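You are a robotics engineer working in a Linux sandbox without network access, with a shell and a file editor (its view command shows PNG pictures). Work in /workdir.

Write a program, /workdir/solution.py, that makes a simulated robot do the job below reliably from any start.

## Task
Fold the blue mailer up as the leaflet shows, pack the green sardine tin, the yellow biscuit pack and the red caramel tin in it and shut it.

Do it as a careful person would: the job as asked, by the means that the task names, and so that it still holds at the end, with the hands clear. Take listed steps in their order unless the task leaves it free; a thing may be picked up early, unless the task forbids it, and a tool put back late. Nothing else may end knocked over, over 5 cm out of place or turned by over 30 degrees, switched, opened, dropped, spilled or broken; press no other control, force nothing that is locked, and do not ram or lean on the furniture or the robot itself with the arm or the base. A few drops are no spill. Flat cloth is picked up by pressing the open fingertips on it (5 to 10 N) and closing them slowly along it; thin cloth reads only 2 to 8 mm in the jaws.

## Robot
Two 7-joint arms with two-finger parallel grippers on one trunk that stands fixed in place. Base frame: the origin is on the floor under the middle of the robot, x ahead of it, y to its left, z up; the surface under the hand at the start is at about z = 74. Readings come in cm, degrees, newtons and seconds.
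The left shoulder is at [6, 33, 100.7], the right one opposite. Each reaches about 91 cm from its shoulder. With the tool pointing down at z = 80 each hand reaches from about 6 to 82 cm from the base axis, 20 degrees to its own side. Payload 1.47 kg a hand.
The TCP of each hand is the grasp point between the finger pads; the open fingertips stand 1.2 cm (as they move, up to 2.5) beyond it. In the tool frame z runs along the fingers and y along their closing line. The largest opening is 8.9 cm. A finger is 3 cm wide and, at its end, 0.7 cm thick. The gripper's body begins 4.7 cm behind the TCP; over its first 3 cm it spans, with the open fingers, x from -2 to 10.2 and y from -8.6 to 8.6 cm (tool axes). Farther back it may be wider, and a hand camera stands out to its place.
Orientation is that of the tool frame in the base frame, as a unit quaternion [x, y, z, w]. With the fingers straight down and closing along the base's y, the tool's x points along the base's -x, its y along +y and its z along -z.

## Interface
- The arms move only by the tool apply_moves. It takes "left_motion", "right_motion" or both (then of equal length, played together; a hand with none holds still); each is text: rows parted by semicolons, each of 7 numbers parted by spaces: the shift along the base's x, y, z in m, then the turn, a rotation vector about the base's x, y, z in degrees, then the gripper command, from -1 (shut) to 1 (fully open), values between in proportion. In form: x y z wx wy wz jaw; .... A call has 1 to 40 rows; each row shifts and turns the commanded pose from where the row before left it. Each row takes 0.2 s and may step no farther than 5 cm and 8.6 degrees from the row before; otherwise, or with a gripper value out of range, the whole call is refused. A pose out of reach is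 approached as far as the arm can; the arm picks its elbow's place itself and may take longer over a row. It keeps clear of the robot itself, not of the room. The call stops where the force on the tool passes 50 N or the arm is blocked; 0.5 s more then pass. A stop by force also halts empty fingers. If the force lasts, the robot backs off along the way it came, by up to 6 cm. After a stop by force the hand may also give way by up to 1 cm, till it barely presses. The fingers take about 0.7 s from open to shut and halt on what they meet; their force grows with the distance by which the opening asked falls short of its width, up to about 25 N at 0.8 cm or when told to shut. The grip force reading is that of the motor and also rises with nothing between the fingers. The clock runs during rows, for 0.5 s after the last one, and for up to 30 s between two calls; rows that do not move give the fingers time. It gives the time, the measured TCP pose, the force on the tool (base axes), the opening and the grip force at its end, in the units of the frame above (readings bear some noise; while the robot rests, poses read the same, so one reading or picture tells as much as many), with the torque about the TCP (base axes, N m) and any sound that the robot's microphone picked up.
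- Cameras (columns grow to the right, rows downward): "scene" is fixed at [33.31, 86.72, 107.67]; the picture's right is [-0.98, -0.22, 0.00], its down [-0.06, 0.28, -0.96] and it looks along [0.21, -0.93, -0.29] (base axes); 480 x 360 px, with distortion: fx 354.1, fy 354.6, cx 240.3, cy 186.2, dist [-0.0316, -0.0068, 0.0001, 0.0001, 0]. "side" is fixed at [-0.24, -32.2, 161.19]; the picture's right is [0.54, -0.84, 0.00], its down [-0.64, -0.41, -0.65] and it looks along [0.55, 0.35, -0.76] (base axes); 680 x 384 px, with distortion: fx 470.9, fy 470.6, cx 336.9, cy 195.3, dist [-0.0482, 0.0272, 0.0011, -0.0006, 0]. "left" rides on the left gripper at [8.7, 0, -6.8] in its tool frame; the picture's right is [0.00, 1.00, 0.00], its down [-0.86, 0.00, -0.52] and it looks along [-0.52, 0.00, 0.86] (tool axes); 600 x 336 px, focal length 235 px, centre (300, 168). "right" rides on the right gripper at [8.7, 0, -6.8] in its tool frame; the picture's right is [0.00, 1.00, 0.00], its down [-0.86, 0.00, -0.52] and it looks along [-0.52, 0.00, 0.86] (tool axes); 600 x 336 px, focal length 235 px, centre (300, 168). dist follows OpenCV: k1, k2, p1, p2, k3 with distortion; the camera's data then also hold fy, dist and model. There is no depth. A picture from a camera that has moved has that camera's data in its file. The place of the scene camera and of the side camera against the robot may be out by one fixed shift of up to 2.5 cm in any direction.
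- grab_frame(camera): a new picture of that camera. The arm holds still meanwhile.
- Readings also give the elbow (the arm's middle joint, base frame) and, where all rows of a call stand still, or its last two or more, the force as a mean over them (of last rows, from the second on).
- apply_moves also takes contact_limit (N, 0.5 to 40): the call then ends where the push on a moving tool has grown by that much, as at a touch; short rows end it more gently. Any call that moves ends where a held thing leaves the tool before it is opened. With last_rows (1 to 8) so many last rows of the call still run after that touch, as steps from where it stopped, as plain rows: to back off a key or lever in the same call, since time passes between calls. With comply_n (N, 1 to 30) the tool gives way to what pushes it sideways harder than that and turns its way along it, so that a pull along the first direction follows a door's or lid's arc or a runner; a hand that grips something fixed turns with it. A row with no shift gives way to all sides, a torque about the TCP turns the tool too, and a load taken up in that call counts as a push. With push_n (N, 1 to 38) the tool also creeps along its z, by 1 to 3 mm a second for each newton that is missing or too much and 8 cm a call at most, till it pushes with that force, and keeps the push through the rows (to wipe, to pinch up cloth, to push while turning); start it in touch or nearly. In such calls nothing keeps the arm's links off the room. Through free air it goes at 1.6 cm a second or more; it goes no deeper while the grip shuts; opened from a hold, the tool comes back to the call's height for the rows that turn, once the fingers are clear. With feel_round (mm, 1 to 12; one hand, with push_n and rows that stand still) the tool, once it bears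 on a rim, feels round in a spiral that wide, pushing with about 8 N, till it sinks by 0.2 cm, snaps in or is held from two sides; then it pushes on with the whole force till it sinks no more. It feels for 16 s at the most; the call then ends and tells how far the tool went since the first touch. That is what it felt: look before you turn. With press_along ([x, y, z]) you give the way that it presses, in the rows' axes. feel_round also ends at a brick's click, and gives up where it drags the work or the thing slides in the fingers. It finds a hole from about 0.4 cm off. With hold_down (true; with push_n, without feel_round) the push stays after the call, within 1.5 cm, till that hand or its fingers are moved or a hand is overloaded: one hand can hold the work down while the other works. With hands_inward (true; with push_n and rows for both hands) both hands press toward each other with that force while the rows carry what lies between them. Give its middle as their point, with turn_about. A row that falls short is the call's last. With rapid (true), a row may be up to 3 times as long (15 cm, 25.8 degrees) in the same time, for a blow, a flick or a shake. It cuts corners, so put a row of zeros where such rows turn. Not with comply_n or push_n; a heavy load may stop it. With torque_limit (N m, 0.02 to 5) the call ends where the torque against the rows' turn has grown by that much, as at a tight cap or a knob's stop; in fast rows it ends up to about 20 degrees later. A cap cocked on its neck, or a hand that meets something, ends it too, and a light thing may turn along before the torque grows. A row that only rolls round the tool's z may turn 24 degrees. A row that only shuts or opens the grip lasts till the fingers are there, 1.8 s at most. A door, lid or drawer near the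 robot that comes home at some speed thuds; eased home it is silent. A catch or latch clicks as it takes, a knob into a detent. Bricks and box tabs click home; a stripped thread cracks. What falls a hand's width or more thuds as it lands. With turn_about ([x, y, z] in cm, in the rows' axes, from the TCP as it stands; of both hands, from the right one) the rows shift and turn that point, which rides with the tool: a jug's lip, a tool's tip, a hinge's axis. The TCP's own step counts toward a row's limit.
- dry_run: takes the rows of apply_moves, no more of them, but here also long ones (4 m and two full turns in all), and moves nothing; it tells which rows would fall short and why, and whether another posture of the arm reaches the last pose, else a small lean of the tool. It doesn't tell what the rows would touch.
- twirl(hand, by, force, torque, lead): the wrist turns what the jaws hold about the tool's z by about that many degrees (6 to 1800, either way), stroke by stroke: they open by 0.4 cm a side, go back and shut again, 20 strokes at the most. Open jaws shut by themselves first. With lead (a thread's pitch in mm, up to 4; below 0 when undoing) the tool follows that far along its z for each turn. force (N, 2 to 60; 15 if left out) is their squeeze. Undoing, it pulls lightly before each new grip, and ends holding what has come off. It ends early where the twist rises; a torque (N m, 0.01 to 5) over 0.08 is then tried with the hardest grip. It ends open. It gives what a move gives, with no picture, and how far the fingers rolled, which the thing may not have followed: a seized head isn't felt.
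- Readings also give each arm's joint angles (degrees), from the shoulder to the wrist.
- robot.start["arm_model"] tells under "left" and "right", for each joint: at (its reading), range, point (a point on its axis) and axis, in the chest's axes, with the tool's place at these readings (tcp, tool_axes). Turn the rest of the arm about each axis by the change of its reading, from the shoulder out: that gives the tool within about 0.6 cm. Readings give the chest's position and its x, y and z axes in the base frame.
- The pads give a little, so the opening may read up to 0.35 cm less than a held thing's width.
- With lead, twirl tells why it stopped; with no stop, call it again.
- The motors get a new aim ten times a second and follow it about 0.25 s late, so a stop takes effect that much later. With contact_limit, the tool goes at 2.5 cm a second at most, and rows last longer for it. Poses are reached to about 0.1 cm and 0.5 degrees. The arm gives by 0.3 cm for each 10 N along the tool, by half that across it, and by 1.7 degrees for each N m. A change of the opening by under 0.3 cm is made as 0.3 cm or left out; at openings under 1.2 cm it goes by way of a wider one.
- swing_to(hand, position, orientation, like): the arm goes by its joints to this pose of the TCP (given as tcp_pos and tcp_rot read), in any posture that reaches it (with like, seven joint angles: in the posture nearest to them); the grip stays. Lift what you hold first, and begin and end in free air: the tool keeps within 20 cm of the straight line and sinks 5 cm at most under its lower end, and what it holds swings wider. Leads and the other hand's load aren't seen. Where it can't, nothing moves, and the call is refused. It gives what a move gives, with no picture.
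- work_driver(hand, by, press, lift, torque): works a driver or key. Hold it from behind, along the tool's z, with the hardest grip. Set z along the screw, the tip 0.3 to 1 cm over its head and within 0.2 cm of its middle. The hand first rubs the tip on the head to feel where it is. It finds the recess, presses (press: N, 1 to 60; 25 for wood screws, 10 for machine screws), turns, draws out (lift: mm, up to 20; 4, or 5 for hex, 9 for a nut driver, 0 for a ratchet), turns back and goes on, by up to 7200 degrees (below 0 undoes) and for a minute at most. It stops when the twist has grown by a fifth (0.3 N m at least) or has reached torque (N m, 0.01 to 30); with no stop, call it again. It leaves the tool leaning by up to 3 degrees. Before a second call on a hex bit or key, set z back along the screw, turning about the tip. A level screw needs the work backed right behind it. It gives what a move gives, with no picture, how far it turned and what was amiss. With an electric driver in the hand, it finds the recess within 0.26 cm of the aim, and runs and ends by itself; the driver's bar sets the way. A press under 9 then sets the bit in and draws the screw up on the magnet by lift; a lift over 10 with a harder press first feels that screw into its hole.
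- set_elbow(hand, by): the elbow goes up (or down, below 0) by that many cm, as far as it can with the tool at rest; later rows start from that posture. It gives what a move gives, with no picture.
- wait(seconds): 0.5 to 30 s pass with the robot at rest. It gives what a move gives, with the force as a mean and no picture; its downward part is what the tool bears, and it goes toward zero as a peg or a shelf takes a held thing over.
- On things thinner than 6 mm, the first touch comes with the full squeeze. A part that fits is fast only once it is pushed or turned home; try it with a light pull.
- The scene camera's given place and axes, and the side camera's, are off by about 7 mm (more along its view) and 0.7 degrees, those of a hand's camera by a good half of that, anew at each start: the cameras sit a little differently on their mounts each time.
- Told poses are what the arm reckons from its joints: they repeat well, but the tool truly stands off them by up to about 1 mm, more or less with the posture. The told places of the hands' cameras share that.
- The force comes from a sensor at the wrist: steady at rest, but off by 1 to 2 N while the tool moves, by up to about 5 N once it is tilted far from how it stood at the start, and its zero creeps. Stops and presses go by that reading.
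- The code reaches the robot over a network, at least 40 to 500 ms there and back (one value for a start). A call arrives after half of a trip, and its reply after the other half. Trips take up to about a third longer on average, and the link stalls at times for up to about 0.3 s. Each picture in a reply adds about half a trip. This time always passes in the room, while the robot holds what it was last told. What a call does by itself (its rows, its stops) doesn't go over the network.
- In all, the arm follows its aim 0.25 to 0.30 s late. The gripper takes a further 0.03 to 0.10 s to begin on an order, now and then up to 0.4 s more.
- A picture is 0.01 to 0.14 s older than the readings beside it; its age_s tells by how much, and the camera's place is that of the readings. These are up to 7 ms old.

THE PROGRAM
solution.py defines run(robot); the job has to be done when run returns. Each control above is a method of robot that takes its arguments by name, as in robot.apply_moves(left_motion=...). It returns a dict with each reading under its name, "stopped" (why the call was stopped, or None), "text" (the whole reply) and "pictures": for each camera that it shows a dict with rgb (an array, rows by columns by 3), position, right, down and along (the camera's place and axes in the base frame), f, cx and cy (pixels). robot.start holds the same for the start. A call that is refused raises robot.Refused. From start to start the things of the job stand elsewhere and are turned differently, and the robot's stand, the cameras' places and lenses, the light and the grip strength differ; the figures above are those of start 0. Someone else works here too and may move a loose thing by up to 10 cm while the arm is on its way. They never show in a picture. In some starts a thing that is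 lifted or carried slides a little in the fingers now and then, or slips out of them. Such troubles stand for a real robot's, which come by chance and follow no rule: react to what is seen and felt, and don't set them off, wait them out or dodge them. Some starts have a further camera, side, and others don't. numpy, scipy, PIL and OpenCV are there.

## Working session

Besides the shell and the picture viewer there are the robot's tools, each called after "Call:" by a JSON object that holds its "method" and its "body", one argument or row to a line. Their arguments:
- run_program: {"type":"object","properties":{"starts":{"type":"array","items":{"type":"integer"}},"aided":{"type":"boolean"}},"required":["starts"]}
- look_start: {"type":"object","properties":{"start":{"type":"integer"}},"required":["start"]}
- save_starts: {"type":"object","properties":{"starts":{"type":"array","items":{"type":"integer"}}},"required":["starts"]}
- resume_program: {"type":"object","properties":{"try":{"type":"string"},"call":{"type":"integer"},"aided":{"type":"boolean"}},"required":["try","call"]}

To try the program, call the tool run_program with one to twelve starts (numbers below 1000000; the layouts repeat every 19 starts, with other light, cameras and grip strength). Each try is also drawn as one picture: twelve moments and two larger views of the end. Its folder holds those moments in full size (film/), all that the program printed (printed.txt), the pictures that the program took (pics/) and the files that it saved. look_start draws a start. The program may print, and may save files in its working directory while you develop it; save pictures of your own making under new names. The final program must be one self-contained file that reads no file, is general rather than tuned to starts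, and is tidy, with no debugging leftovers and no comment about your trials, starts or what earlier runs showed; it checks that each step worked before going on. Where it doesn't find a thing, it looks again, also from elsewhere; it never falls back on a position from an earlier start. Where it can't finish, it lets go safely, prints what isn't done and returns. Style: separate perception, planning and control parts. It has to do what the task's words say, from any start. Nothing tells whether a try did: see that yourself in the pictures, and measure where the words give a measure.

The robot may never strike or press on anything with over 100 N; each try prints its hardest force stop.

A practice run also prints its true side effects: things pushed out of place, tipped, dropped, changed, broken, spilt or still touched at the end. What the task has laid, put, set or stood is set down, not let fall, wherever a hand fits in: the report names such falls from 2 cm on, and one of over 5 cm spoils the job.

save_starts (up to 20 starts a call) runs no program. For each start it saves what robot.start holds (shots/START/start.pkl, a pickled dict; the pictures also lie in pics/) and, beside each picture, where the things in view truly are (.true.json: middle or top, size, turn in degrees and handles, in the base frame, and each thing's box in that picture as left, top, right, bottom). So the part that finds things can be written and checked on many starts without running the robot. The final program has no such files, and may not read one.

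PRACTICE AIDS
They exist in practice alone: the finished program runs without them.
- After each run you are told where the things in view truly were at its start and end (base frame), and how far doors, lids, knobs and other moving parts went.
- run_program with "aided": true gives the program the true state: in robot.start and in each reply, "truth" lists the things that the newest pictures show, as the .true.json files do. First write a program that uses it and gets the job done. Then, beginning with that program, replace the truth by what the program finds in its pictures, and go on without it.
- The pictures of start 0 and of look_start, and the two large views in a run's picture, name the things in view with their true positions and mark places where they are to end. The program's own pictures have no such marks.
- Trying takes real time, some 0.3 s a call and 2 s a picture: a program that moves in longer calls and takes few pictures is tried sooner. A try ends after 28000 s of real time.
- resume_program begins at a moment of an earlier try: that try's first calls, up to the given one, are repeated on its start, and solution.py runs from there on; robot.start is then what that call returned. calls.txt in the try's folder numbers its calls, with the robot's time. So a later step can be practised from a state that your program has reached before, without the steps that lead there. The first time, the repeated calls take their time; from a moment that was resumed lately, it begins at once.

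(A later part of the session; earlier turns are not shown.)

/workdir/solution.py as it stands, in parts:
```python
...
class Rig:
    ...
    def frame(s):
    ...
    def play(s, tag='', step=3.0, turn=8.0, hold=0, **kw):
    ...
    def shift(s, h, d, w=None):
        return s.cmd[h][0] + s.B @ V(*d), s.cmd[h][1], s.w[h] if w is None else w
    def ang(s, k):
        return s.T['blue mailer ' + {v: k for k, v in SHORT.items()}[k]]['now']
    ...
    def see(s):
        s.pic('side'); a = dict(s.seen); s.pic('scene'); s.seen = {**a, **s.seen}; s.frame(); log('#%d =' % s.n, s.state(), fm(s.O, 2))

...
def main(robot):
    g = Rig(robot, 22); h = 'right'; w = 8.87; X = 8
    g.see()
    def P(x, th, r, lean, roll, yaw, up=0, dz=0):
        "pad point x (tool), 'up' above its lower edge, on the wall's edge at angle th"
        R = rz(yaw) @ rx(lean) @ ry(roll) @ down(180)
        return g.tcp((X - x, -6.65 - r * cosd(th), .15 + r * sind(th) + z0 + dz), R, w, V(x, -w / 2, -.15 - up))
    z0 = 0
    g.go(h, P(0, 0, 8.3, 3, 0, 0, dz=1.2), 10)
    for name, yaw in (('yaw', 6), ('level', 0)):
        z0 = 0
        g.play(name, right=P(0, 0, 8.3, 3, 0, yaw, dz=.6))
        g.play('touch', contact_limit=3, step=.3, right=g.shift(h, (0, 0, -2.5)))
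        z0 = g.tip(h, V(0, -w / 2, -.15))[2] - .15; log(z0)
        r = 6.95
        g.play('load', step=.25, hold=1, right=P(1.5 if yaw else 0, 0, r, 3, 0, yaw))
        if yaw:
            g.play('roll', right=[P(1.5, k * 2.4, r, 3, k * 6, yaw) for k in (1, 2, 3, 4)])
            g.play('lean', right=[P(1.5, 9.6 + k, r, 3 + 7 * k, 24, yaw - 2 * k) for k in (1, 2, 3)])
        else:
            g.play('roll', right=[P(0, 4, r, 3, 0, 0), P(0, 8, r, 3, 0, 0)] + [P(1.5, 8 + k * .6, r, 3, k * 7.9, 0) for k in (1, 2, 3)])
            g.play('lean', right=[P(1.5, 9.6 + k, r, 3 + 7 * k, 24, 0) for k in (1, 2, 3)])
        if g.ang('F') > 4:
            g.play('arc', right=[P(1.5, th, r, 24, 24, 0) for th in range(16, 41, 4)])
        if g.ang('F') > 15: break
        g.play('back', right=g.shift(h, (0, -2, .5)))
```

Call:
{"method": "resume_program", "body": {
  "try": "022_start10",
  "call": 22,
  "aided": true
}}

```text
start 10: the program ran to its end; ended at 55 s after 17 calls; force stops 0; side effects: gift mailer is still touched; picture: runs/023_start10/film.png
truly, at the start (base frame, cm): blue mailer middle [42.2, 24.0, 74.1], turned -114.0 degrees; green sardine tin middle [36.0, -12.2, 76.0], turned 176.0 degrees; blue mailer inside top [42.5, 23.8, 74.3], turned -114.0 degrees; yellow biscuit pack middle [35.3, -21.6, 76.0], turned 176.0 degrees; red caramel tin middle [34.6, -30.9, 76.0], turned 176.0 degrees; blue mailer back wall middle [51.6, 19.7, 74.1], turned to -0.0 degrees (shut 90.0, open 0.0); blue mailer left back ear middle [57.1, 32.1, 74.1], turned to 0.0 degrees (shut 90.0, open 0.0); blue mailer left outer wall middle [48.2, 37.3, 74.1], turned to 0.0 degrees (shut 90.0, open 0.0); blue mailer lid middle [61.0, 15.5, 74.1],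 turned to 0.0 degrees (shut 90.0, open 0.0); blue mailer left wall top middle [49.8, 41.0, 74.1], turned to 0.0 degrees (shut 90.0, open 0.0); blue mailer front wall middle [32.7, 28.2, 74.1], turned to 0.0 degrees (shut 90.0, open 0.0); blue mailer left lid wing middle [66.2, 26.9, 74.1], turned to 0.0 degrees (shut 90.0, open 0.0); blue mailer right back ear middle [46.0, 7.4, 74.1], turned to 0.0 degrees (shut 90.0, open 0.0); blue mailer left front ear middle [38.4, 40.5, 74.1], turned to -0.0 degrees (shut 90.0, open 0.0); blue mailer left inner wall middle [51.5, 44.7, 74.1], turned to 0.0 degrees (shut 90.0, open 0.0); blue mailer right outer wall middle [36.1, 10.7, 74.1], turned to 0.0 degrees (shut 90.0, open 0.0)
truly, at the end (base frame, cm): blue mailer middle [38.0, 19.5, 74.1], turned -92.0 degrees; green sardine tin middle [36.0, -12.2, 76.0], turned 176.0 degrees; blue mailer inside top [38.4, 19.5, 74.3], turned -92.0 degrees; yellow biscuit pack middle [35.3, -21.7, 76.0], turned 176.0 degrees; red caramel tin middle [34.6, -30.9, 76.0], turned 176.0 degrees; blue mailer right front ear middle [27.3, 6.4, 74.2], turned to 0.0 degrees (shut 90.0, open 0.0); blue mailer left outer wall middle [38.5, 34.1, 74.2], turned to 0.0 degrees (shut 90.0, open 0.0); blue mailer front wall middle [27.7, 19.9, 74.2], turned to 1.0 degrees (shut 90.0, open 0.0); blue mailer left back ear middle [48.7, 32.7, 74.2], turned to 0.0 degrees (shut 90.0, open 0.0); blue mailer left wall top middle [38.7, 38.2, 74.2], turned to -0.0 degrees (shut 90.0, open 0.0); blue mailer back wall middle [48.4, 19.2, 74.2], turned to 0.0 degrees (shut 90.0, open 0.0); blue mailer left front ear middle [28.2, 33.4, 74.2], turned to 0.0 degrees (shut 90.0, open 0.0); blue mailer right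 outer wall middle [37.6, 4.9, 74.2], turned to 0.0 degrees (shut 90.0, open 0.0); blue mailer left inner wall middle [38.8, 42.2, 74.2], turned to 0.0 degrees (shut 90.0, open 0.0); blue mailer right wall top middle [37.4, 0.8, 74.2], turned to -0.0 degrees (shut 90.0, open 0.0); blue mailer left lid wing middle [59.1, 31.4, 74.2], turned to 0.0 degrees (shut 90.0, open 0.0)
truly, parts that move: blue mailer back wall turns from 90 (shut) to 0 (open) degrees: -0 at the start, -0 to -0 on the way, 0 at the end; blue mailer left back ear turns from 90 (shut) to 0 (open) degrees: 0 at the start, 0 to 0 on the way, 0 at the end; blue mailer left outer wall turns from 90 (shut) to 0 (open) degrees: 0 at the start, 0 to 0 on the way, 0 at the end; blue mailer lid turns from 90 (shut) to 0 (open) degrees: 0 at the start, 0 to 0 on the way, -0 at the end; blue mailer left wall top turns from 90 (shut) to 0 (open) degrees: 0 at the start, 0 to 0 on the way, -0 at the end; blue mailer front wall turns from 90 (shut) to 0 (open) degrees: 0 at the start, 0 to 2 on the way, 1 at the end; blue mailer left lid wing turns from 90 (shut) to 0 (open) degrees: 0 at the start, 0 to 0 on the way, 0 at the end; blue mailer right back ear turns from 90 (shut) to 0 (open) degrees: 0 at the start, 0 to 0 on the way, 0 at the end
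```

```bash
cd /workdir; ./L 200
```

```text
#24 = box=(37.5,19.4,74.1) y-94 t0 (37.54,19.40,74.00)
#26 swing[71, 14, -5, 122, -3, 43, -17] t=37 r:(8.0,-10.6,8.7) e(-.02,-.07,-.06) f(.2,-.1,-.1) l:f(1,4,25) | 
#27 go t=38 r:(8.0,-10.5,1.5) e(-.04,-.01,.03) f(-.1,.1,.2) l:f(2,4,26) | 
#28 yaw t=39 r:(7.5,-10.5,.8) e(-.03,-.01,.02) f(.1,.1,-.1) l:f(2,4,25) | 
#29 touch t=40 r:(7.6,-10.6,.0) e(.05,-.07,1.72) f(.6,-1.6,-1.0) l:f(2,4,25) | ["stopped in row 5 (right hand): TOUCH"]
-0.19027819044456748
#30 load t=42 r:(7.5,-10.5,.1) e(-.03,-1.49,.04) f(4.3,-23.6,3.0) l:f(2,5,24) | 
#31 roll t=44 r:(7.5,-9.2,.9) e(.14,-.31,.26) f(5.7,-6.8,4.7) l:f(-1,6,23) | box=(37.9,19.5,74.1) y-93 t0 
#32 lean t=45 r:(7.9,-9.4,2.6) e(.09,-.27,.04) f(4.1,-6.0,-1.5) l:f(-0,5,26) | F=1 box=(38.0,19.5,74.1) y-92 t0 
#33 back t=46 r:(7.8,-11.0,3.2) e(-.03,.07,.09) f(.9,-.4,-1.7) l:f(-1,6,24) | F=1 
#34 level t=48 r:(8.0,-10.5,.9) e(.00,.05,.05) f(.3,-.1,-.2) l:f(-1,6,24) | F=1 
#35 touch t=49 r:(8.0,-10.4,.2) e(-.01,.07,1.87) f(.6,-.8,.3) l:f(-1,6,24) | F=1 ["stopped in row 4 (right hand): TOUCH"]
-0.02813118099012399
#36 load t=51 r:(8.0,-9.2,.2) e(.04,-.05,.03) f(.0,.0,.2) l:f(-1,6,24) | F=1 
#37 roll t=53 r:(7.9,-9.0,.9) e(.05,.03,.05) f(1.1,-.0,.2) l:f(-1,6,23) | F=1 
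#38 lean t=54 r:(7.9,-9.3,2.7) e(.07,-.25,-.09) f(2.8,-3.9,-1.7) l:f(-3,3,27) | F=2 
#39 back t=55 r:(7.9,-11.1,3.3) e(.09,.00,.04) f(1.1,-.3,-1.8) l:f(-1,6,24) | F=1 
```

```bash
cd /workdir; python3 - <<'E'
s=open('solution.py').read()
s=s.replace("g = Rig(robot, 22); h = 'right'; w = 8.87; X = 8\n    g.see()","""g = Rig(robot, 5); h = 'right'; w = 8.87; X = 8
    g.play('ease', hold=3, step=.2, push_n=25, hold_down=True, press_along=[0, 0, -1], left=g.shift('left', (0, -.55, 0)))
    g.see()""").replace("        z0 = 0\n        g.play(name","        z0 = 0; g.frame()\n        g.play(name")
open('solution.py','w').write(s)
E
```

```text
(no output)
```

Call:
{"method": "resume_program", "body": {
  "try": "008_start7",
  "call": 5,
  "aided": true
}}

```text
start 7: the program ran to its end; ended at 48 s after 18 calls; force stops 0; side effects: gift mailer is still touched; picture: runs/024_start7/film.png
truly, at the start (base frame, cm): blue mailer middle [53.8, 21.2, 74.1], turned -96.0 degrees; green sardine tin middle [47.0, -22.1, 76.0], turned -68.0 degrees; blue mailer inside top [54.2, 21.2, 74.3], turned -96.0 degrees; yellow biscuit pack middle [55.8, -18.5, 76.0], turned -68.0 degrees; red caramel tin middle [64.4, -15.0, 76.0], turned -68.0 degrees; blue mailer front wall middle [43.5, 22.4, 74.1], turned to 0.0 degrees (shut 90.0, open 0.0); blue mailer right front ear middle [42.2, 8.9, 74.1], turned to -0.0 degrees (shut 90.0, open 0.0); goods board middle [56.2, -18.3, 74.5], turned -68.0 degrees; blue mailer right outer wall middle [52.3, 6.7, 74.1], turned to 0.0 degrees (shut 90.0, open 0.0); blue mailer right wall top middle [51.8, 2.7, 74.1], turned to 0.0 degrees (shut 90.0, open 0.0); blue mailer right inner wall middle [51.4,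 -1.3, 74.1], turned to 0.0 degrees (shut 90.0, open 0.0); blue mailer left front ear middle [45.1, 35.8, 74.1], turned to -0.0 degrees (shut 90.0, open 0.0); blue mailer back wall middle [64.2, 20.1, 74.1], turned to -0.0 degrees (shut 90.0, open 0.0); blue mailer right back ear middle [62.6, 6.7, 74.1], turned to 0.0 degrees (shut 90.0, open 0.0); blue mailer left outer wall middle [55.4, 35.8, 74.1], turned to 0.0 degrees (shut 90.0, open 0.0); blue mailer left wall top middle [55.8, 39.8, 74.1], turned to 0.0 degrees (shut 90.0, open 0.0)
truly, at the end (base frame, cm): blue mailer middle [54.6, 21.4, 74.1], turned -94.0 degrees; green sardine tin middle [47.0, -22.1, 76.0], turned -68.0 degrees; blue mailer inside top [55.0, 21.4, 74.3], turned -94.0 degrees; yellow biscuit pack middle [55.8, -18.5, 76.0], turned -68.0 degrees; red caramel tin middle [64.4, -15.0, 76.0], turned -68.0 degrees; blue mailer right front ear middle [43.5, 8.6, 74.2], turned to 0.0 degrees (shut 90.0, open 0.0); blue mailer left outer wall middle [55.5, 36.0, 74.2], turned to 0.0 degrees (shut 90.0, open 0.0); blue mailer front wall middle [44.2, 22.0, 74.2], turned to 1.0 degrees (shut 90.0, open 0.0); blue mailer back wall middle [65.0, 20.7, 74.1], turned to 0.0 degrees (shut 90.0, open 0.0); blue mailer left back ear middle [65.7, 34.2, 74.2], turned to 0.0 degrees (shut 90.0, open 0.0); blue mailer left wall top middle [55.8, 40.0, 74.2], turned to 0.0 degrees (shut 90.0, open 0.0); blue mailer left front ear middle [45.2, 35.5, 74.2], turned to 0.0 degrees (shut 90.0, open 0.0); blue mailer right outer wall middle [53.6, 6.8, 74.1], turned to -0.0 degrees (shut 90.0, open 0.0); blue mailer left inner wall middle [56.0, 44.1, 74.2], turned to -0.0 degrees (shut 90.0, open 0.0); blue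 mailer right wall top middle [53.4, 2.7, 74.2], turned to 0.0 degrees (shut 90.0, open 0.0); blue mailer right inner wall middle [53.1, -1.3, 74.2], turned to -0.0 degrees (shut 90.0, open 0.0)
truly, parts that move: blue mailer front wall turns from 90 (shut) to 0 (open) degrees: 0 at the start, 0 to 1.4 on the way, 1 at the end; blue mailer right front ear turns from 90 (shut) to 0 (open) degrees: -0 at the start, -0 to -0 on the way, 0 at the end; blue mailer right outer wall turns from 90 (shut) to 0 (open) degrees: 0 at the start, 0 to 0 on the way, -0 at the end; blue mailer right wall top turns from 90 (shut) to 0 (open) degrees: 0 at the start, 0 to 0 on the way, 0 at the end; blue mailer right inner wall turns from 90 (shut) to 0 (open) degrees: 0 at the start, 0 to 0 on the way, -0 at the end; blue mailer left front ear turns from 90 (shut) to 0 (open) degrees: -0 at the start, -0 to -0 on the way, 0 at the end; blue mailer back wall turns from 90 (shut) to 0 (open) degrees: -0 at the start, -0 to -0 on the way, 0 at the end; blue mailer right back ear turns from 90 (shut) to 0 (open) degrees: 0 at the start, 0 to 0 on the way, 0 at the end
```

```bash
cd /workdir; ./L 200
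```

```text
#6 ease t=18 l:(-6.0,1.4,1.1) e(-.01,.40,.01) f(1.5,-2.3,25.5) | box=(53.8,21.2,74.1) y-96 t0 
#8 = (53.84,21.24,74.00)
#10 swing[52, 31, 2, 96, -4, 51, -28] t=25 r:(8.1,-10.5,8.8) e(.05,-.01,-.01) f(-.0,.1,.0) l:f(2,-2,26) | 
#11 go t=26 r:(8.0,-10.6,1.5) e(.01,-.05,.09) f(-.2,.1,.4) l:f(1,-3,26) | 
#12 yaw t=27 r:(7.5,-10.6,.9) e(-.02,-.08,.04) f(-.3,.3,.2) l:f(1,-2,26) | 
#13 touch t=29 r:(7.6,-10.6,.1) e(.04,-.06,1.80) f(.1,.2,.2) l:f(1,-2,26) | ["stopped in row 5 (right hand): TOUCH"]
-0.09988295668011346
#14 load t=32 r:(7.5,-9.6,.1) e(.01,-.61,-.06) f(3.4,-8.6,3.5) l:f(1,0,24) | box=(54.0,21.3,74.1) y-96 t0 
#15 roll t=33 r:(7.4,-9.5,.7) e(.03,-.57,-.02) f(3.0,-8.1,4.0) l:f(1,-0,24) | box=(54.1,21.3,74.1) y-95 t0 
#16 lean t=35 r:(7.9,-9.6,2.5) e(.03,-.48,-.18) f(1.7,-6.3,-.3) l:f(1,0,26) | F=1 box=(54.2,21.3,74.1) y-95 t0 
#17 back t=36 r:(7.8,-11.1,3.2) e(.03,.01,-.04) f(-.6,-.2,.4) l:f(1,-1,26) | F=1 
#18 level t=39 r:(8.0,-10.5,.7) e(.02,-.01,-.09) f(.1,-.2,-.1) l:f(1,-1,26) | F=1 
#19 touch t=41 r:(8.1,-10.5,.1) e(.05,.02,1.77) f(-.1,-.0,.3) l:f(1,-1,26) | F=1 ["stopped in row 4 (right hand): TOUCH"]
-0.11219721123864587
#20 load t=43 r:(8.0,-9.6,.1) e(-.05,-.45,-.04) f(2.7,-7.2,2.7) l:f(1,-1,26) | F=1 
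#21 roll t=45 r:(7.7,-9.6,.7) e(-.14,-.51,-.01) f(1.4,-6.8,2.5) l:f(1,1,24) | box=(54.3,21.3,74.1) y-95 t0 
#22 lean t=47 r:(7.8,-9.6,2.4) e(.01,-.49,-.25) f(1.8,-6.9,.1) l:f(1,1,24) | F=1 box=(54.6,21.4,74.1) y-94 t0 
#23 back t=48 r:(7.8,-10.9,3.1) e(.02,.18,-.07) f(.0,.0,.4) l:f(1,1,25) | F=1 
```

```bash
cd /workdir; python3 - <<'E'
s=open('solution.py').read()
s=s.replace("(('yaw', 6), ('level', 0))","(('level', 0), ('yaw', -6))").replace("yaw - 2 * k","yaw + 2 * k")
a=s.index("            g.play('roll', right=[P(0, 4"); b=s.index("        if g.ang('F') > 4")
s=s[:a]+"            g.play('lift', right=[P(0, 3, r, 3, 0, 0), P(0, 6, r, 3, 0, 0), P(0, 9, r, 3, 0, 0)])\n            g.play('wait', right=g.shift(h, (0, 0, 0)), hold=10)\n            g.play('wait', right=g.shift(h, (0, 0, 0)), hold=10)\n"+s[b:]
s=s.replace("if g.ang('F') > 4:","if g.ang('F') > 4 and yaw:")
open('solution.py','w').write(s)
E
```

```text
(no output)
```

Call:
{"method": "resume_program", "body": {
  "try": "008_start7",
  "call": 5,
  "aided": true
}}

```text
start 7: the program ran to its end; ended at 51 s after 19 calls; force stops 0; side effects: gift mailer is still touched; picture: runs/025_start7/film.png
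truly, at the start (base frame, cm): blue mailer middle [53.8, 21.2, 74.1], turned -96.0 degrees; green sardine tin middle [47.0, -22.1, 76.0], turned -68.0 degrees; blue mailer inside top [54.2, 21.2, 74.3], turned -96.0 degrees; yellow biscuit pack middle [55.8, -18.5, 76.0], turned -68.0 degrees; red caramel tin middle [64.4, -15.0, 76.0], turned -68.0 degrees; blue mailer front wall middle [43.5, 22.4, 74.1], turned to 0.0 degrees (shut 90.0, open 0.0); blue mailer right front ear middle [42.2, 8.9, 74.1], turned to -0.0 degrees (shut 90.0, open 0.0); goods board middle [56.2, -18.3, 74.5], turned -68.0 degrees; blue mailer right outer wall middle [52.3, 6.7, 74.1], turned to 0.0 degrees (shut 90.0, open 0.0); blue mailer right wall top middle [51.8, 2.7, 74.1], turned to 0.0 degrees (shut 90.0, open 0.0); blue mailer right inner wall middle [51.4, -1.3, 74.1], turned to 0.0 degrees (shut 90.0, open 0.0); blue mailer left front ear middle [45.1, 35.8, 74.1], turned to -0.0 degrees (shut 90.0, open 0.0); blue mailer back wall middle [64.2, 20.1, 74.1], turned to -0.0 degrees (shut 90.0, open 0.0); blue mailer right back ear middle [62.6, 6.7, 74.1], turned to 0.0 degrees (shut 90.0, open 0.0); blue mailer left outer wall middle [55.4, 35.8, 74.1], turned to 0.0 degrees (shut 90.0, open 0.0); blue mailer left wall top middle [55.8, 39.8, 74.1], turned to 0.0 degrees (shut 90.0, open 0.0)
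truly, at the end (base frame, cm): blue mailer middle [54.3, 21.3, 74.1], turned -95.0 degrees; green sardine tin middle [47.0, -22.1, 76.0], turned -68.0 degrees; blue mailer inside top [54.7, 21.2, 74.3], turned -95.0 degrees; yellow biscuit pack middle [55.8, -18.5, 76.0], turned -68.0 degrees; red caramel tin middle [64.4, -15.0, 76.0], turned -68.0 degrees; blue mailer right front ear middle [42.9, 8.6, 74.2], turned to 0.0 degrees (shut 90.0, open 0.0); blue mailer left outer wall middle [55.4, 35.8, 74.2], turned to 0.0 degrees (shut 90.0, open 0.0); blue mailer front wall middle [43.9, 22.1, 74.2], turned to 0.9 degrees (shut 90.0, open 0.0); blue mailer back wall middle [64.6, 20.4, 74.1], turned to 0.0 degrees (shut 90.0, open 0.0); blue mailer left back ear middle [65.6, 33.9, 74.2], turned to 0.0 degrees (shut 90.0, open 0.0); blue mailer left wall top middle [55.8, 39.9, 74.2], turned to -0.0 degrees (shut 90.0, open 0.0); blue mailer left front ear middle [45.1, 35.6, 74.2], turned to 0.0 degrees (shut 90.0, open 0.0); blue mailer right outer wall middle [53.1, 6.7, 74.2], turned to 0.0 degrees (shut 90.0, open 0.0); blue mailer left inner wall middle [56.1, 43.9, 74.2], turned to -0.0 degrees (shut 90.0, open 0.0); blue mailer right wall top middle [52.8, 2.6, 74.2], turned to 0.0 degrees (shut 90.0, open 0.0); blue mailer right inner wall middle [52.4, -1.4, 74.2], turned to 0.0 degrees (shut 90.0, open 0.0)
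truly, parts that move: blue mailer front wall turns from 90 (shut) to 0 (open) degrees: 0 at the start, 0 to 6.9 on the way, 0.9 at the end; blue mailer right front ear turns from 90 (shut) to 0 (open) degrees: -0 at the start, -0 to -0 on the way, 0 at the end; blue mailer right outer wall turns from 90 (shut) to 0 (open) degrees: 0 at the start, 0 to 0 on the way, 0 at the end; blue mailer right wall top turns from 90 (shut) to 0 (open) degrees: 0 at the start, 0 to 0 on the way, 0 at the end; blue mailer right inner wall turns from 90 (shut) to 0 (open) degrees: 0 at the start, 0 to 0 on the way, 0 at the end; blue mailer left front ear turns from 90 (shut) to 0 (open) degrees: -0 at the start, -0 to -0 on the way, 0 at the end; blue mailer back wall turns from 90 (shut) to 0 (open) degrees: -0 at the start, -0 to -0 on the way, 0 at the end; blue mailer right back ear turns from 90 (shut) to 0 (open) degrees: 0 at the start, 0 to 0 on the way, 0 at the end
```

```bash
cd /workdir; ./L 200 | tail -n +5
```

```text
#12 level t=27 r:(8.0,-10.5,.9) e(.03,-.04,.08) f(-.1,.3,.3) l:f(1,-2,26) | 
#13 touch t=29 r:(8.0,-10.5,.1) e(.04,-.01,1.79) f(.4,-.1,.4) l:f(1,-2,26) | ["stopped in row 5 (right hand): TOUCH"]
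-0.10907660103821967
#14 load t=32 r:(7.9,-9.6,.1) e(-.10,-.44,-.07) f(2.3,-6.4,1.9) l:f(1,-2,25) | box=(53.9,21.2,74.1) y-96 t0 
#15 lift t=33 r:(8.0,-9.5,.9) e(-.02,-.39,-.27) f(.7,-4.5,-1.6) l:f(1,-1,25) | F=7 
#16 wait t=36 r:(8.0,-9.4,1.0) e(-.01,-.35,-.20) f(.5,-4.1,-1.3) l:f(1,-1,25) | F=7 
#17 wait t=39 r:(8.0,-9.4,1.0) e(-.01,-.34,-.20) f(.8,-3.8,-1.2) l:f(1,-1,25) | F=7 
#18 back t=41 r:(8.0,-11.1,1.7) e(.00,.02,-.01) f(-.1,.1,.0) l:f(1,-1,25) | 
#19 yaw t=42 r:(8.5,-10.5,.8) e(.00,.01,-.06) f(-.3,.1,.1) l:f(1,-1,25) | 
#20 touch t=44 r:(8.5,-10.5,.1) e(.01,-.01,1.80) f(.4,.0,.3) l:f(1,-1,25) | ["stopped in row 4 (right hand): TOUCH"]
-0.10295495439729904
#21 load t=46 r:(8.4,-9.8,.1) e(-.07,-.42,-.03) f(2.1,-6.3,1.9) l:f(1,-1,25) | 
#22 roll t=48 r:(8.2,-9.5,.7) e(-.12,-.27,.02) f(.0,-4.0,1.5) l:f(1,-0,24) | F=1 box=(54.0,21.2,74.1) y-96 t0 
#23 lean t=50 r:(7.8,-9.6,2.5) e(.01,-.51,-.24) f(1.7,-6.8,-.3) l:f(1,-2,27) | F=2 box=(54.3,21.3,74.1) y-95 t0 
#24 back t=51 r:(7.7,-11.0,3.2) e(-.07,.03,-.03) f(-.3,-.2,.3) l:f(1,-1,25) | F=1 
```

```bash
cd /workdir && ls && cat dev/lib2.py && cat dev/steps.py && cat X L
```

```text
L
X
dev
geo_truth.py
ls_truth.py
pics
runs
shots
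solution.py
start0
import numpy as np, cv2, pickle, time, json
from scipy.spatial.transform import Rotation as Rot

def rz(d): return Rot.from_euler('z', d, degrees=True).as_matrix()
def ry(d): return Rot.from_euler('y', d, degrees=True).as_matrix()
def rx(d): return Rot.from_euler('x', d, degrees=True).as_matrix()
def V(*a): return np.array(a, float)
def unit(v): return np.asarray(v, float) / np.linalg.norm(v)
def sind(a): return np.sin(np.radians(a))
def cosd(a): return np.cos(np.radians(a))
DOWN = np.diag([-1., 1., -1.])
HANDS = ('left', 'right')
def tipz(w): return -2.99 + np.sqrt(5.5 ** 2 - (w / 2 - .9) ** 2)
def down(cam):
    "tool straight down, camera side at this azimuth"
    return rz(cam - 180) @ DOWN
def fm(v, n=1): return '(' + ','.join(('%.*f' % (n, x)).replace('0.', '.') if abs(x) < 1 else '%.*f' % (n, x) for x in v) + ')'
LOG = open('log.txt', 'w')
def log(*a):
    print(*a, file=LOG); LOG.flush()
SHORT = {'front wall':'F','back wall':'B','left front ear':'lfe','right front ear':'rfe','left back ear':'lbe','right back ear':'rbe','left outer wall':'lo','left wall top':'lt','left inner wall':'li','right outer wall':'ro','right wall top':'rt','right inner wall':'ri','lid':'L','tuck flap':'T','left lid wing':'lw','right lid wing':'rw'}


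class ArmModel:
    """Forward and inverse kinematics of one arm from the screw axes that the robot reports."""

    def __init__(self, start, hand):
        model = start['arm_model'][hand]
        chest = np.array(start['chest position'], float)
        self.at = np.radians(model['at'])
        self.limits = np.radians(model['range'])
        self.points = np.array(model['point'], float) + chest
        self.axes = np.array([unit(a) for a in model['axis']])
        self.tcp = np.array(model['tcp'], float) + chest
        self.tool = Rot.from_matrix(np.array(model['tool_axes'], float).T).as_matrix()

    def forward(self, q):
        """Tool position and rotation, and each joint's point and axis, at joint angles q (radians)."""
        turns = Rot.from_rotvec(self.axes * (q - self.at)[:, None]).as_matrix()
        R, t = np.eye(3), np.zeros(3)
        points, axes = np.empty((7, 3)), np.empty((7, 3))
        for i in range(7):
            points[i], axes[i] = R @ self.points[i] + t, R @ self.axes[i]
            R = R @ turns[i]
            t = points[i] - R @ self.points[i]
        return R @ self.tcp + t, R @ self.tool, points, axes

    def solve(self, q, p, R, rounds=12):
        """Joint angles near q that give the pose, and what is left of the error (cm)."""
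        for _ in range(rounds):
            here, turned, points, axes = self.forward(q)
            error = np.r_[p - here, 20 * Rot.from_matrix(R @ turned.T).as_rotvec()]
            if np.linalg.norm(error) < 0.05:
                break
            J = np.c_[np.cross(axes, here - points), 20 * axes].T
            q = q + J.T @ np.linalg.solve(J @ J.T + 2 * np.eye(6), error)
        return q, np.linalg.norm(error)

    def follow(self, q, poses):
        """Joint angles at the end of a path, and the least margin to a joint's end on the way (degrees)."""
        margin = 180.0
        for p, R in poses:
            q, error = self.solve(q, p, R)
            room = np.degrees(np.minimum(q - self.limits[:, 0], self.limits[:, 1] - q).min())
            margin = min(margin, room, 180.0 if error < 0.3 else -10 * error)
        return q, margin

class Halt(Exception): pass
def run(robot):
    try: main(robot)
    except Halt: log('HALT')

class Rig:
    def __init__(s, robot, n=0):
        s.robot = robot; s.last = robot.start; s.n = n; s.T = {}; s.lenient = False; s.stale = set(HANDS)
        s.cmd = {h: s.pose(h) for h in HANDS}
        s.w = {h: s.last[h + '_grip_width'] for h in HANDS}
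        s.note(robot.start)
        st = robot.start if 'arm_model' in robot.start else pickle.load(open('/workdir/shots/0/start.pkl', 'rb'))
        s.arm = {h: ArmModel(st, h) for h in HANDS}
        s.frame()
    def note(s, r):
        s.seen = {t['name']: t for t in r.get('truth', [])}
        s.T.update(s.seen)
    def frame(s):
        P, Q = [], []
        for n, q in (('back wall', (0, 6.65)), ('front wall', (0, -6.65)), ('right outer wall', (10.82, 0)), ('left outer wall', (-10.82, 0))):
            if 'blue mailer ' + n in s.seen: P.append(s.seen['blue mailer ' + n]['pivot'][:2]); Q.append(q)
        m = s.seen.get('blue mailer')
        if m: P.append(m['centre'][:2]); Q.append((0, 0))
        if not P: log('  no frame'); s.O = getattr(s, 'O', V(*s.T['blue mailer']['centre'][:2], 74.) if 'blue mailer' in s.T else V(40, 10, 74)); s.B = getattr(s, 'B', rz(-90)); return
        p = np.array(P) @ [1, 1j]; q = np.array(Q) @ [1, 1j]
        e = ((p - p.mean()) * np.conj(q - q.mean())).sum()
        for n, sg in (('back wall', 1), ('front wall', -1), ('right outer wall', 1j), ('left outer wall', -1j)):
            if 'blue mailer ' + n in s.seen: e += 30 * sg * (np.array(s.seen['blue mailer ' + n]['axis'][:2]) @ [1, 1j])
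        if m: e += 30 * np.exp(1j * np.radians(m['yaw']))
        e /= abs(e); o = p.mean() - e * q.mean()
        s.O = V(o.real, o.imag, 74.0); s.B = rz(np.degrees(np.angle(e)))
    def pose(s, h):
        return np.array(s.last[h + '_tcp_pos'], float), Rot.from_quat(s.last[h + '_tcp_rot']).as_matrix()
    def state(s):
        a = ' '.join('%s=%.0f' % (v, s.seen['blue mailer ' + k]['now']) for k, v in SHORT.items() if 'blue mailer ' + k in s.seen and abs(s.seen['blue mailer ' + k]['now']) > .5)
        m = s.seen.get('blue mailer')
        b = ' box=%s y%.0f t%.0f' % (fm(m['centre']), m['yaw'], m['tilt']) if m else ''
        old, s.oldb = getattr(s, 'oldb', ''), b
        return a + (b if b != old else '')
    def report(s, tag, hands):
        t = ''
        for h in hands:
            p, R = s.pose(h)
            t += ' %s:%s e%s f%s' % (h[0], fm(s.tip(h), 1), fm(s.B.T @ (p - s.cmd[h][0]), 2), fm(s.B.T @ s.last[h + '_force'], 1))
        for h in HANDS:
            if h not in hands and np.linalg.norm(s.last[h + '_force']) > 2: t += ' %s:f%s' % (h[0], fm(s.B.T @ s.last[h + '_force'], 0))
        extra = [l for l in s.last['text'].split('\n') if not any(l.startswith(k) for k in ('clock', 'left_', 'right_', 'chest', 'left joints', 'right joints', 'truth'))]
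        if tag.endswith('^') and not extra: return
        log('#%d %s t=%.0f%s | %s %s' % (s.n, tag, s.last['clock'], t, s.state(), extra or ''))
    def tcp(s, tip, R, w, pt=(0, 0, 0)):
        "box-frame fingertip pose -> base TCP pose"
        R = s.B @ R
        return s.O + s.B @ np.asarray(tip, float) - R @ (V(0, 0, tipz(w)) + pt), R, w
    def rows(s, h, way, step, turn):
        out = []; p0, R0 = s.cmd[h]
        for (p, R, w), n in zip(way, step):
            rv = Rot.from_matrix(R @ R0.T).as_rotvec(degrees=True)
            out += [' '.join('%.6f' % v for v in [*((p - p0) / n / 100), *(rv / n), np.clip(w / 8.87 * 2 - 1, -1, 1)])] * n
            p0, R0 = p, R
        return out
    def play(s, tag='', step=3.0, turn=8.0, hold=0, **kw):
        ways = {h: kw.pop(h) for h in HANDS if h in kw}
        ways = {h: (w if isinstance(w, list) else [w]) for h, w in ways.items()}
        m = max(len(w) for w in ways.values())
        ways = {h: w + [w[-1]] * (m - len(w) + hold) for h, w in ways.items()}
        ns = np.ones(m + hold, int)
        for h, way in ways.items():
            p0, R0 = s.cmd[h]
            for i, (p, R, w) in enumerate(way):
                ns[i] = max(ns[i], np.ceil(np.linalg.norm(p - p0) / step - 1e-6), np.ceil(np.degrees(Rot.from_matrix(R @ R0.T).magnitude()) / turn - 1e-6))
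                p0, R0 = p, R
        rows = {h: s.rows(h, w, ns, turn) for h, w in ways.items()}
        for i in range(0, ns.sum(), 40):
            s.last = s.robot.apply_moves(**{h + '_motion': ';'.join(r[i:i + 40]) for h, r in rows.items()}, **kw); s.n += 1
            s.note(s.last)
            if s.last['stopped']: break
        for h, w in ways.items():
            s.cmd[h] = w[-1][:2]; s.w[h] = w[-1][2]
        s.report(tag, ways)
        if 'short by' in s.last['text'] and not s.lenient: raise Halt
        for h in ways:
            if s.last['stopped'] or 'short' in s.last['text'] or (h in s.stale and np.linalg.norm(s.last[h + '_force']) < 2):
                s.cmd[h] = s.pose(h); s.stale.discard(h)
            if 'push_n' in kw:
                p, R = s.pose(h); s.cmd[h] = (p - np.array(s.last[h + '_force']) * V(.06, .06, .03), s.cmd[h][1]); s.stale.add(h)
        return s.last
    def shift(s, h, d, w=None):
        return s.cmd[h][0] + s.B @ V(*d), s.cmd[h][1], s.w[h] if w is None else w
    def ang(s, k):
        return s.T['blue mailer ' + {v: k for k, v in SHORT.items()}[k]]['now']
    def tip(s, h, pt=(0, 0, 0)):
        p, R = s.pose(h)
        return s.B.T @ (p + R @ (V(0, 0, tipz(s.last[h + '_grip_width'])) + pt) - s.O)
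    def pic(s, cam):
        r = s.robot.grab_frame(camera=cam); s.n += 1; s.note(r)
        c = r['pictures'][cam]
        cv2.imwrite('p%03d_%s.png' % (s.n, cam), c['rgb'][..., ::-1])
        pickle.dump(dict({k: v for k, v in c.items() if k != 'rgb'}, truth=s.seen), open('p%03d_%s.pkl' % (s.n, cam), 'wb'))
        return c
    def yaw_to(s, h, tip, cam, w, via):
        "travel with the tool down, camera azimuth (box frame) going from via to cam without wrapping"
        p0 = s.cmd[h][0]; p1 = s.tcp(tip, down(cam), w)[0]
        return [(p0 + (p1 - p0) * k / 6, s.B @ down(via + (cam - via) * k / 6), w) for k in range(1, 7)]
    def route(s, h, goal, lift=0):
        "waypoints to goal, rolling about the tool's z whichever way the wrist allows"
        p0, R0 = s.cmd[h]; p1, R1, w = goal
        z0, z1 = R0[:, 2], R1[:, 2]
        ax = np.cross(z0, z1); sw = ax / (np.linalg.norm(ax) + 1e-9) * np.arctan2(np.linalg.norm(ax), z0 @ z1)
        D = (Rot.from_rotvec(sw).as_matrix() @ R0).T @ R1
        roll = np.degrees(np.arctan2(D[1, 0], D[0, 0]))
        best = None
        for r in (roll, roll - 360 * np.sign(roll)):
            n = int(max(1, np.ceil(np.hypot(r, np.degrees(np.linalg.norm(sw))) / 7.9), np.ceil(np.linalg.norm(p1 - p0) / 3)))
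            way = [(p0 + (p1 - p0) * t + V(0, 0, lift * np.sin(np.pi * t)), Rot.from_rotvec(sw * t).as_matrix() @ R0 @ rz(r * t), w) for t in np.arange(1, n + 1) / n]
            q, m = s.arm[h].follow(np.radians(s.last[h + '_joint angles']), [x[:2] for x in way[1::2] + way[-1:]])
            sc = min(m, 20) - abs(r) / 1000
            if best is None or sc > best[0]: best = sc, way, q, m
        s.pred = np.degrees(best[2]).round()
        if best[3] < 5: log('   route margin', h, round(best[3], 1), s.pred)
        return best[1]

    def G(s, tip, cam, az=0, lean=0, w=0, pt=(0, 0, 0), m=1):
        "box-frame pose of a finger point; m=-1 mirrors it to the left side"
        tip = V(*tip); pt = V(*pt)
        if m < 0: tip[0] *= -1; pt[1] *= -1; cam = 180 - cam; az = 180 - az
        return s.tcp(tip, Rot.from_rotvec(V(-sind(az), cosd(az), 0) * lean, degrees=True).as_matrix() @ down(cam), w, pt)
    def up(s, h, z, w=None):
        p, R = s.cmd[h]
        return V(p[0], p[1], max(p[2], 74 + z)), R, s.w[h] if w is None else w
    def posture(s, h, poses):
        arm = s.arm[h]; p, R = poses[0][:2]; side = 1 if h == 'left' else -1
        d = p - 25 * R[:, 2] - arm.points[0]; az = np.arctan2(d[1], d[0]); best = None
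        dense = [poses[0][:2]]
        for p1, R1, *_ in poses[1:]:
            p0, R0 = dense[-1]; rv = Rot.from_matrix(R1 @ R0.T).as_rotvec()
            n = int(max(1, np.ceil(np.linalg.norm(p1 - p0) / 5), np.ceil(np.linalg.norm(rv) / .3)))
            dense += [(p0 + (p1 - p0) * t, Rot.from_rotvec(rv * t).as_matrix() @ R0) for t in np.arange(1, n + 1) / n]
        for bias in (0, 30, -30):
            q = np.r_[az, np.radians([10, 0, 100, 0, 70, 0])]
            here, R0 = arm.forward(q)[:2]
            z0, z1 = R0[:, 2], R[:, 2]; ax = np.cross(z0, z1); sw = ax / (np.linalg.norm(ax) + 1e-9) * np.arctan2(np.linalg.norm(ax), z0 @ z1)
            for t in (.25, .5, .75, 1, 1):
                q[2] = np.radians(bias * side)
                q, e = arm.solve(q, here + (p - here) * t, Rot.from_rotvec(sw * t).as_matrix() @ R0)
            D = arm.forward(q)[1].T @ R
            roll = np.arctan2(D[1, 0], D[0, 0]) * np.sign(arm.forward(q)[3][6] @ z1)
            q[6] = (q[6] + roll + np.pi) % (2 * np.pi) - np.pi
            q, e = arm.solve(q, p, R)
            m = arm.follow(q, dense)[1]
            sc = min(m, 15) - abs(bias) / 10
            if best is None or sc > best[0]: best = sc, q, m
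            if m > 15: break
        if best[2] < 8: log('   margin', h, round(best[2], 1), np.degrees(best[1]).round())
        return np.degrees(best[1])
    def go(s, h, goal, z, tag='go', then=()):
        "up to height z, swing across, down"
        top = s.up(h, z, goal[2])
        s.play(tag + '^', step=4, **{h: top})
        hover = (V(*goal[0][:2], max(goal[0][2], 74 + z)), goal[1], goal[2])
        s.swing(h, hover, [goal, *then])
        return s.play(tag, step=4, **{h: goal})
    def swing(s, h, pose, then=()):
        q = s.posture(h, [pose, *then])
        s.last = s.robot.swing_to(hand=h, position=pose[0].tolist(), orientation=Rot.from_matrix(pose[1]).as_quat().tolist(), like=q.tolist()); s.n += 1
        s.cmd[h] = pose[:2]; s.stale.discard(h)
        s.report('swing%s' % np.round(s.last[h + '_joint angles']).astype(int).tolist(), [h])
    def press(s, h, n=20, lean=(0, 0, 0)):
        "lean: sideways force (box frame) that the blank is to put on the hand"
        s.play('touch', contact_limit=4, step=.4, **{h: s.shift(h, (0, 0, -2.5))})
        kw = dict(push_n=n, hold_down=True, press_along=[0, 0, -1])
        s.play('press', hold=5, **kw, **{h: s.shift(h, (0, 0, 0))})
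        f = (s.B.T @ s.last[h + '_force'] - lean) * V(1, 1, 0)
        s.play('ease', hold=3, step=.2, **kw, **{h: s.shift(h, f * .075)})
    def see(s):
        s.pic('side'); a = dict(s.seen); s.pic('scene'); s.seen = {**a, **s.seen}; s.frame(); log('#%d =' % s.n, s.state(), fm(s.O, 2))

def yaw_of(g): return np.degrees(np.arctan2(g.B[1, 0], g.B[0, 0]))
def swivel(g, by):
    "left finger pushes the left panel's edge"
    sg = np.sign(by); h = 'left'
    start = V(-23.3, sg * 8.0, 0); pivot = V(14.5, 6, 0)
    g.go(h, g.G(start + V(0, 0, 1.2), 0), 6)
    g.play('touch', contact_limit=3, step=.3, left=g.shift(h, (0, 0, -2.5)))
    z = g.tip(h)[2] + .03
    c = V(-23.3, sg * 6.85, z)
    g.play('swivel', step=1, left=[g.G(c, 0)] + [g.G(pivot + rz(a) @ (c - pivot), a) for a in np.linspace(0, by, 8)[1:]])
    g.play('up', left=g.up(h, 8))

def drag(g, h, x, y):
    d = V(x, y, 74) - g.O
    g.go(h, g.G((0, 4, 1.5), 0), 6)
    g.play('touch', contact_limit=4, step=.4, **{h: g.shift(h, (0, 0, -2.5))})
    p, R = g.cmd[h]
    g.play('drag', push_n=14, press_along=[0, 0, -1], step=.7, **{h: [(p, R, 0)] * 3 + [(p + d + unit(d) * .6, R, 0)]})
    g.play('up', **{h: g.up(h, 10)})

def hinge_pt(theta, r, off):
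    "outward distance from the hinge and height of a point r along a panel and off behind its mid-plane"
    return r * cosd(theta) + off * sind(theta), .15 + r * sind(theta) - off * cosd(theta)


def fold_front(g, top):
    h = 'right'
    g.go('left', g.G((7, 2.6, 1.5), 90, 0, 25, m=-1), 10); g.press('left', 25, (0, 2, 0))
    pt = (1.55, 0, 0); X = 6
    def at(th, r, off, lean):
        d, z = hinge_pt(th, r, off)
        return g.G((X, -6.65 - d, z), 90, 270, lean, 0, pt)
    def edge(th, lean, over, r=7.5):
        "the wall's edge lies 'over' up the finger's side"
        d, z = hinge_pt(th, r, .15)
        return g.G((X, -6.65 - d, z + dz), 90, 270, lean, 0, (1.55, 0, -over))
    g.go(h, g.G((X, -15, 1.2), 90, 270, 0, 0, pt), 10)
    g.play('touch', contact_limit=3, step=.3, right=g.shift(h, (0, 0, -2.5)))
    dz = g.tip(h, pt)[2]
    g.play('load', step=.25, hold=1, right=edge(0, 0, 0, 6.85))
    g.play('pry', right=[edge(th, 1.5 * th, 0, 6.85) for th in (1.5, 3, 5, 7)])
    g.play('pry', right=[edge(th, min(20, 1.5 * th), 0, 6.85) for th in (10, 13, 16, 20)])
    g.play('F', step=1, right=[edge(th, 20, (th - 20) * .04, 7.1) for th in range(25, 51, 5)])
    g.play('F', step=1, right=[edge(th, 20 - (th - 50) / 2, 1.5) for th in range(55, 91, 5)])
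    g.play('F', step=1, right=[at(th, 6.2, .15, 0) for th in range(96, top + 1, 6)])
    g.robot.wait(seconds=4); g.n += 1
    g.play('Fhold', right=g.shift(h, (0, 0, 0)))
    g.play('Fback', step=1.5, right=[at(th, 6.5, .15, 0) for th in range(top, 89, -10)] + [edge(70, 10, 1.5)])
    g.play('up', left=g.up('left', 14), right=g.up('right', 14))

def fold_back(g, top):
    g.go('right', g.G((22.5, 0, 1.5), 180, 0, 15, 8.87), 14); g.press('right', 25)
    pt = (1.55, 0, 0); X = 2; L = 27.25
    g.go('left', g.G((X, 6.65 + L + .6, 1.2), 270, pt=pt), 14, then=[g.G((X, -7, 20), 270, 90, 0), g.G((X, 2, 5), 270, 90, 30)])
    g.play('touch', contact_limit=3, step=.3, left=g.shift('left', (0, 0, -2.5)))
    z = g.tip('left', pt)[2] + .03
    def edge(th, r, over): return g.G((X, 6.65 + r * cosd(th), z + r * sind(th) - over), 270, pt=pt)
    g.play('load', step=.25, hold=1, left=edge(0, L - .25, 0))
    g.play('B', left=[edge(th, L - .25 - .012 * th, 0) for th in (1, 2, 3, 5, 7, 9, 12, 15)])
    g.play('B', left=[edge(th, L - .25 - .012 * th, 0) for th in range(18, 46, 3)])
    g.play('B', left=[edge(th, L - .8 - (th - 45) * .04, 0) for th in range(50, 91, 5)])
    def at(th, r, lean=0):
        d, z = hinge_pt(th, r, .15)
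        return g.G((X, 6.65 + d, z), 270, 90, lean, pt=pt)
    g.play('B', left=[at(th, 24.5) for th in range(95, 126, 5)])
    g.play('slide', step=2, left=[at(123, 22, 30), at(122, 6.3, 30)])
    g.play('B', step=1, left=[at(th, 6.3, 30) for th in range(126, top + 1, 6)])
    g.robot.wait(seconds=4); g.n += 1
    g.play('Bhold', left=g.shift('left', (0, 0, 0)))
    g.play('Bback', step=2, left=[at(122, 6.3, 30), at(120, 25, 30)] + [at(th, 25) for th in range(110, 55, -10)])
#!/bin/bash
cat /workdir/dev/lib2.py /workdir/dev/steps.py - > /workdir/solution.py
#!/bin/bash
cat $(ls -d /workdir/runs/* | tail -1)/log.txt | sed 's/the force on the tool changed by as much as was asked; the commanded pose now lies on the row.s line, as far along as the tool got/TOUCH/; s/  */ /g' | cut -c1-${1:-330}
```

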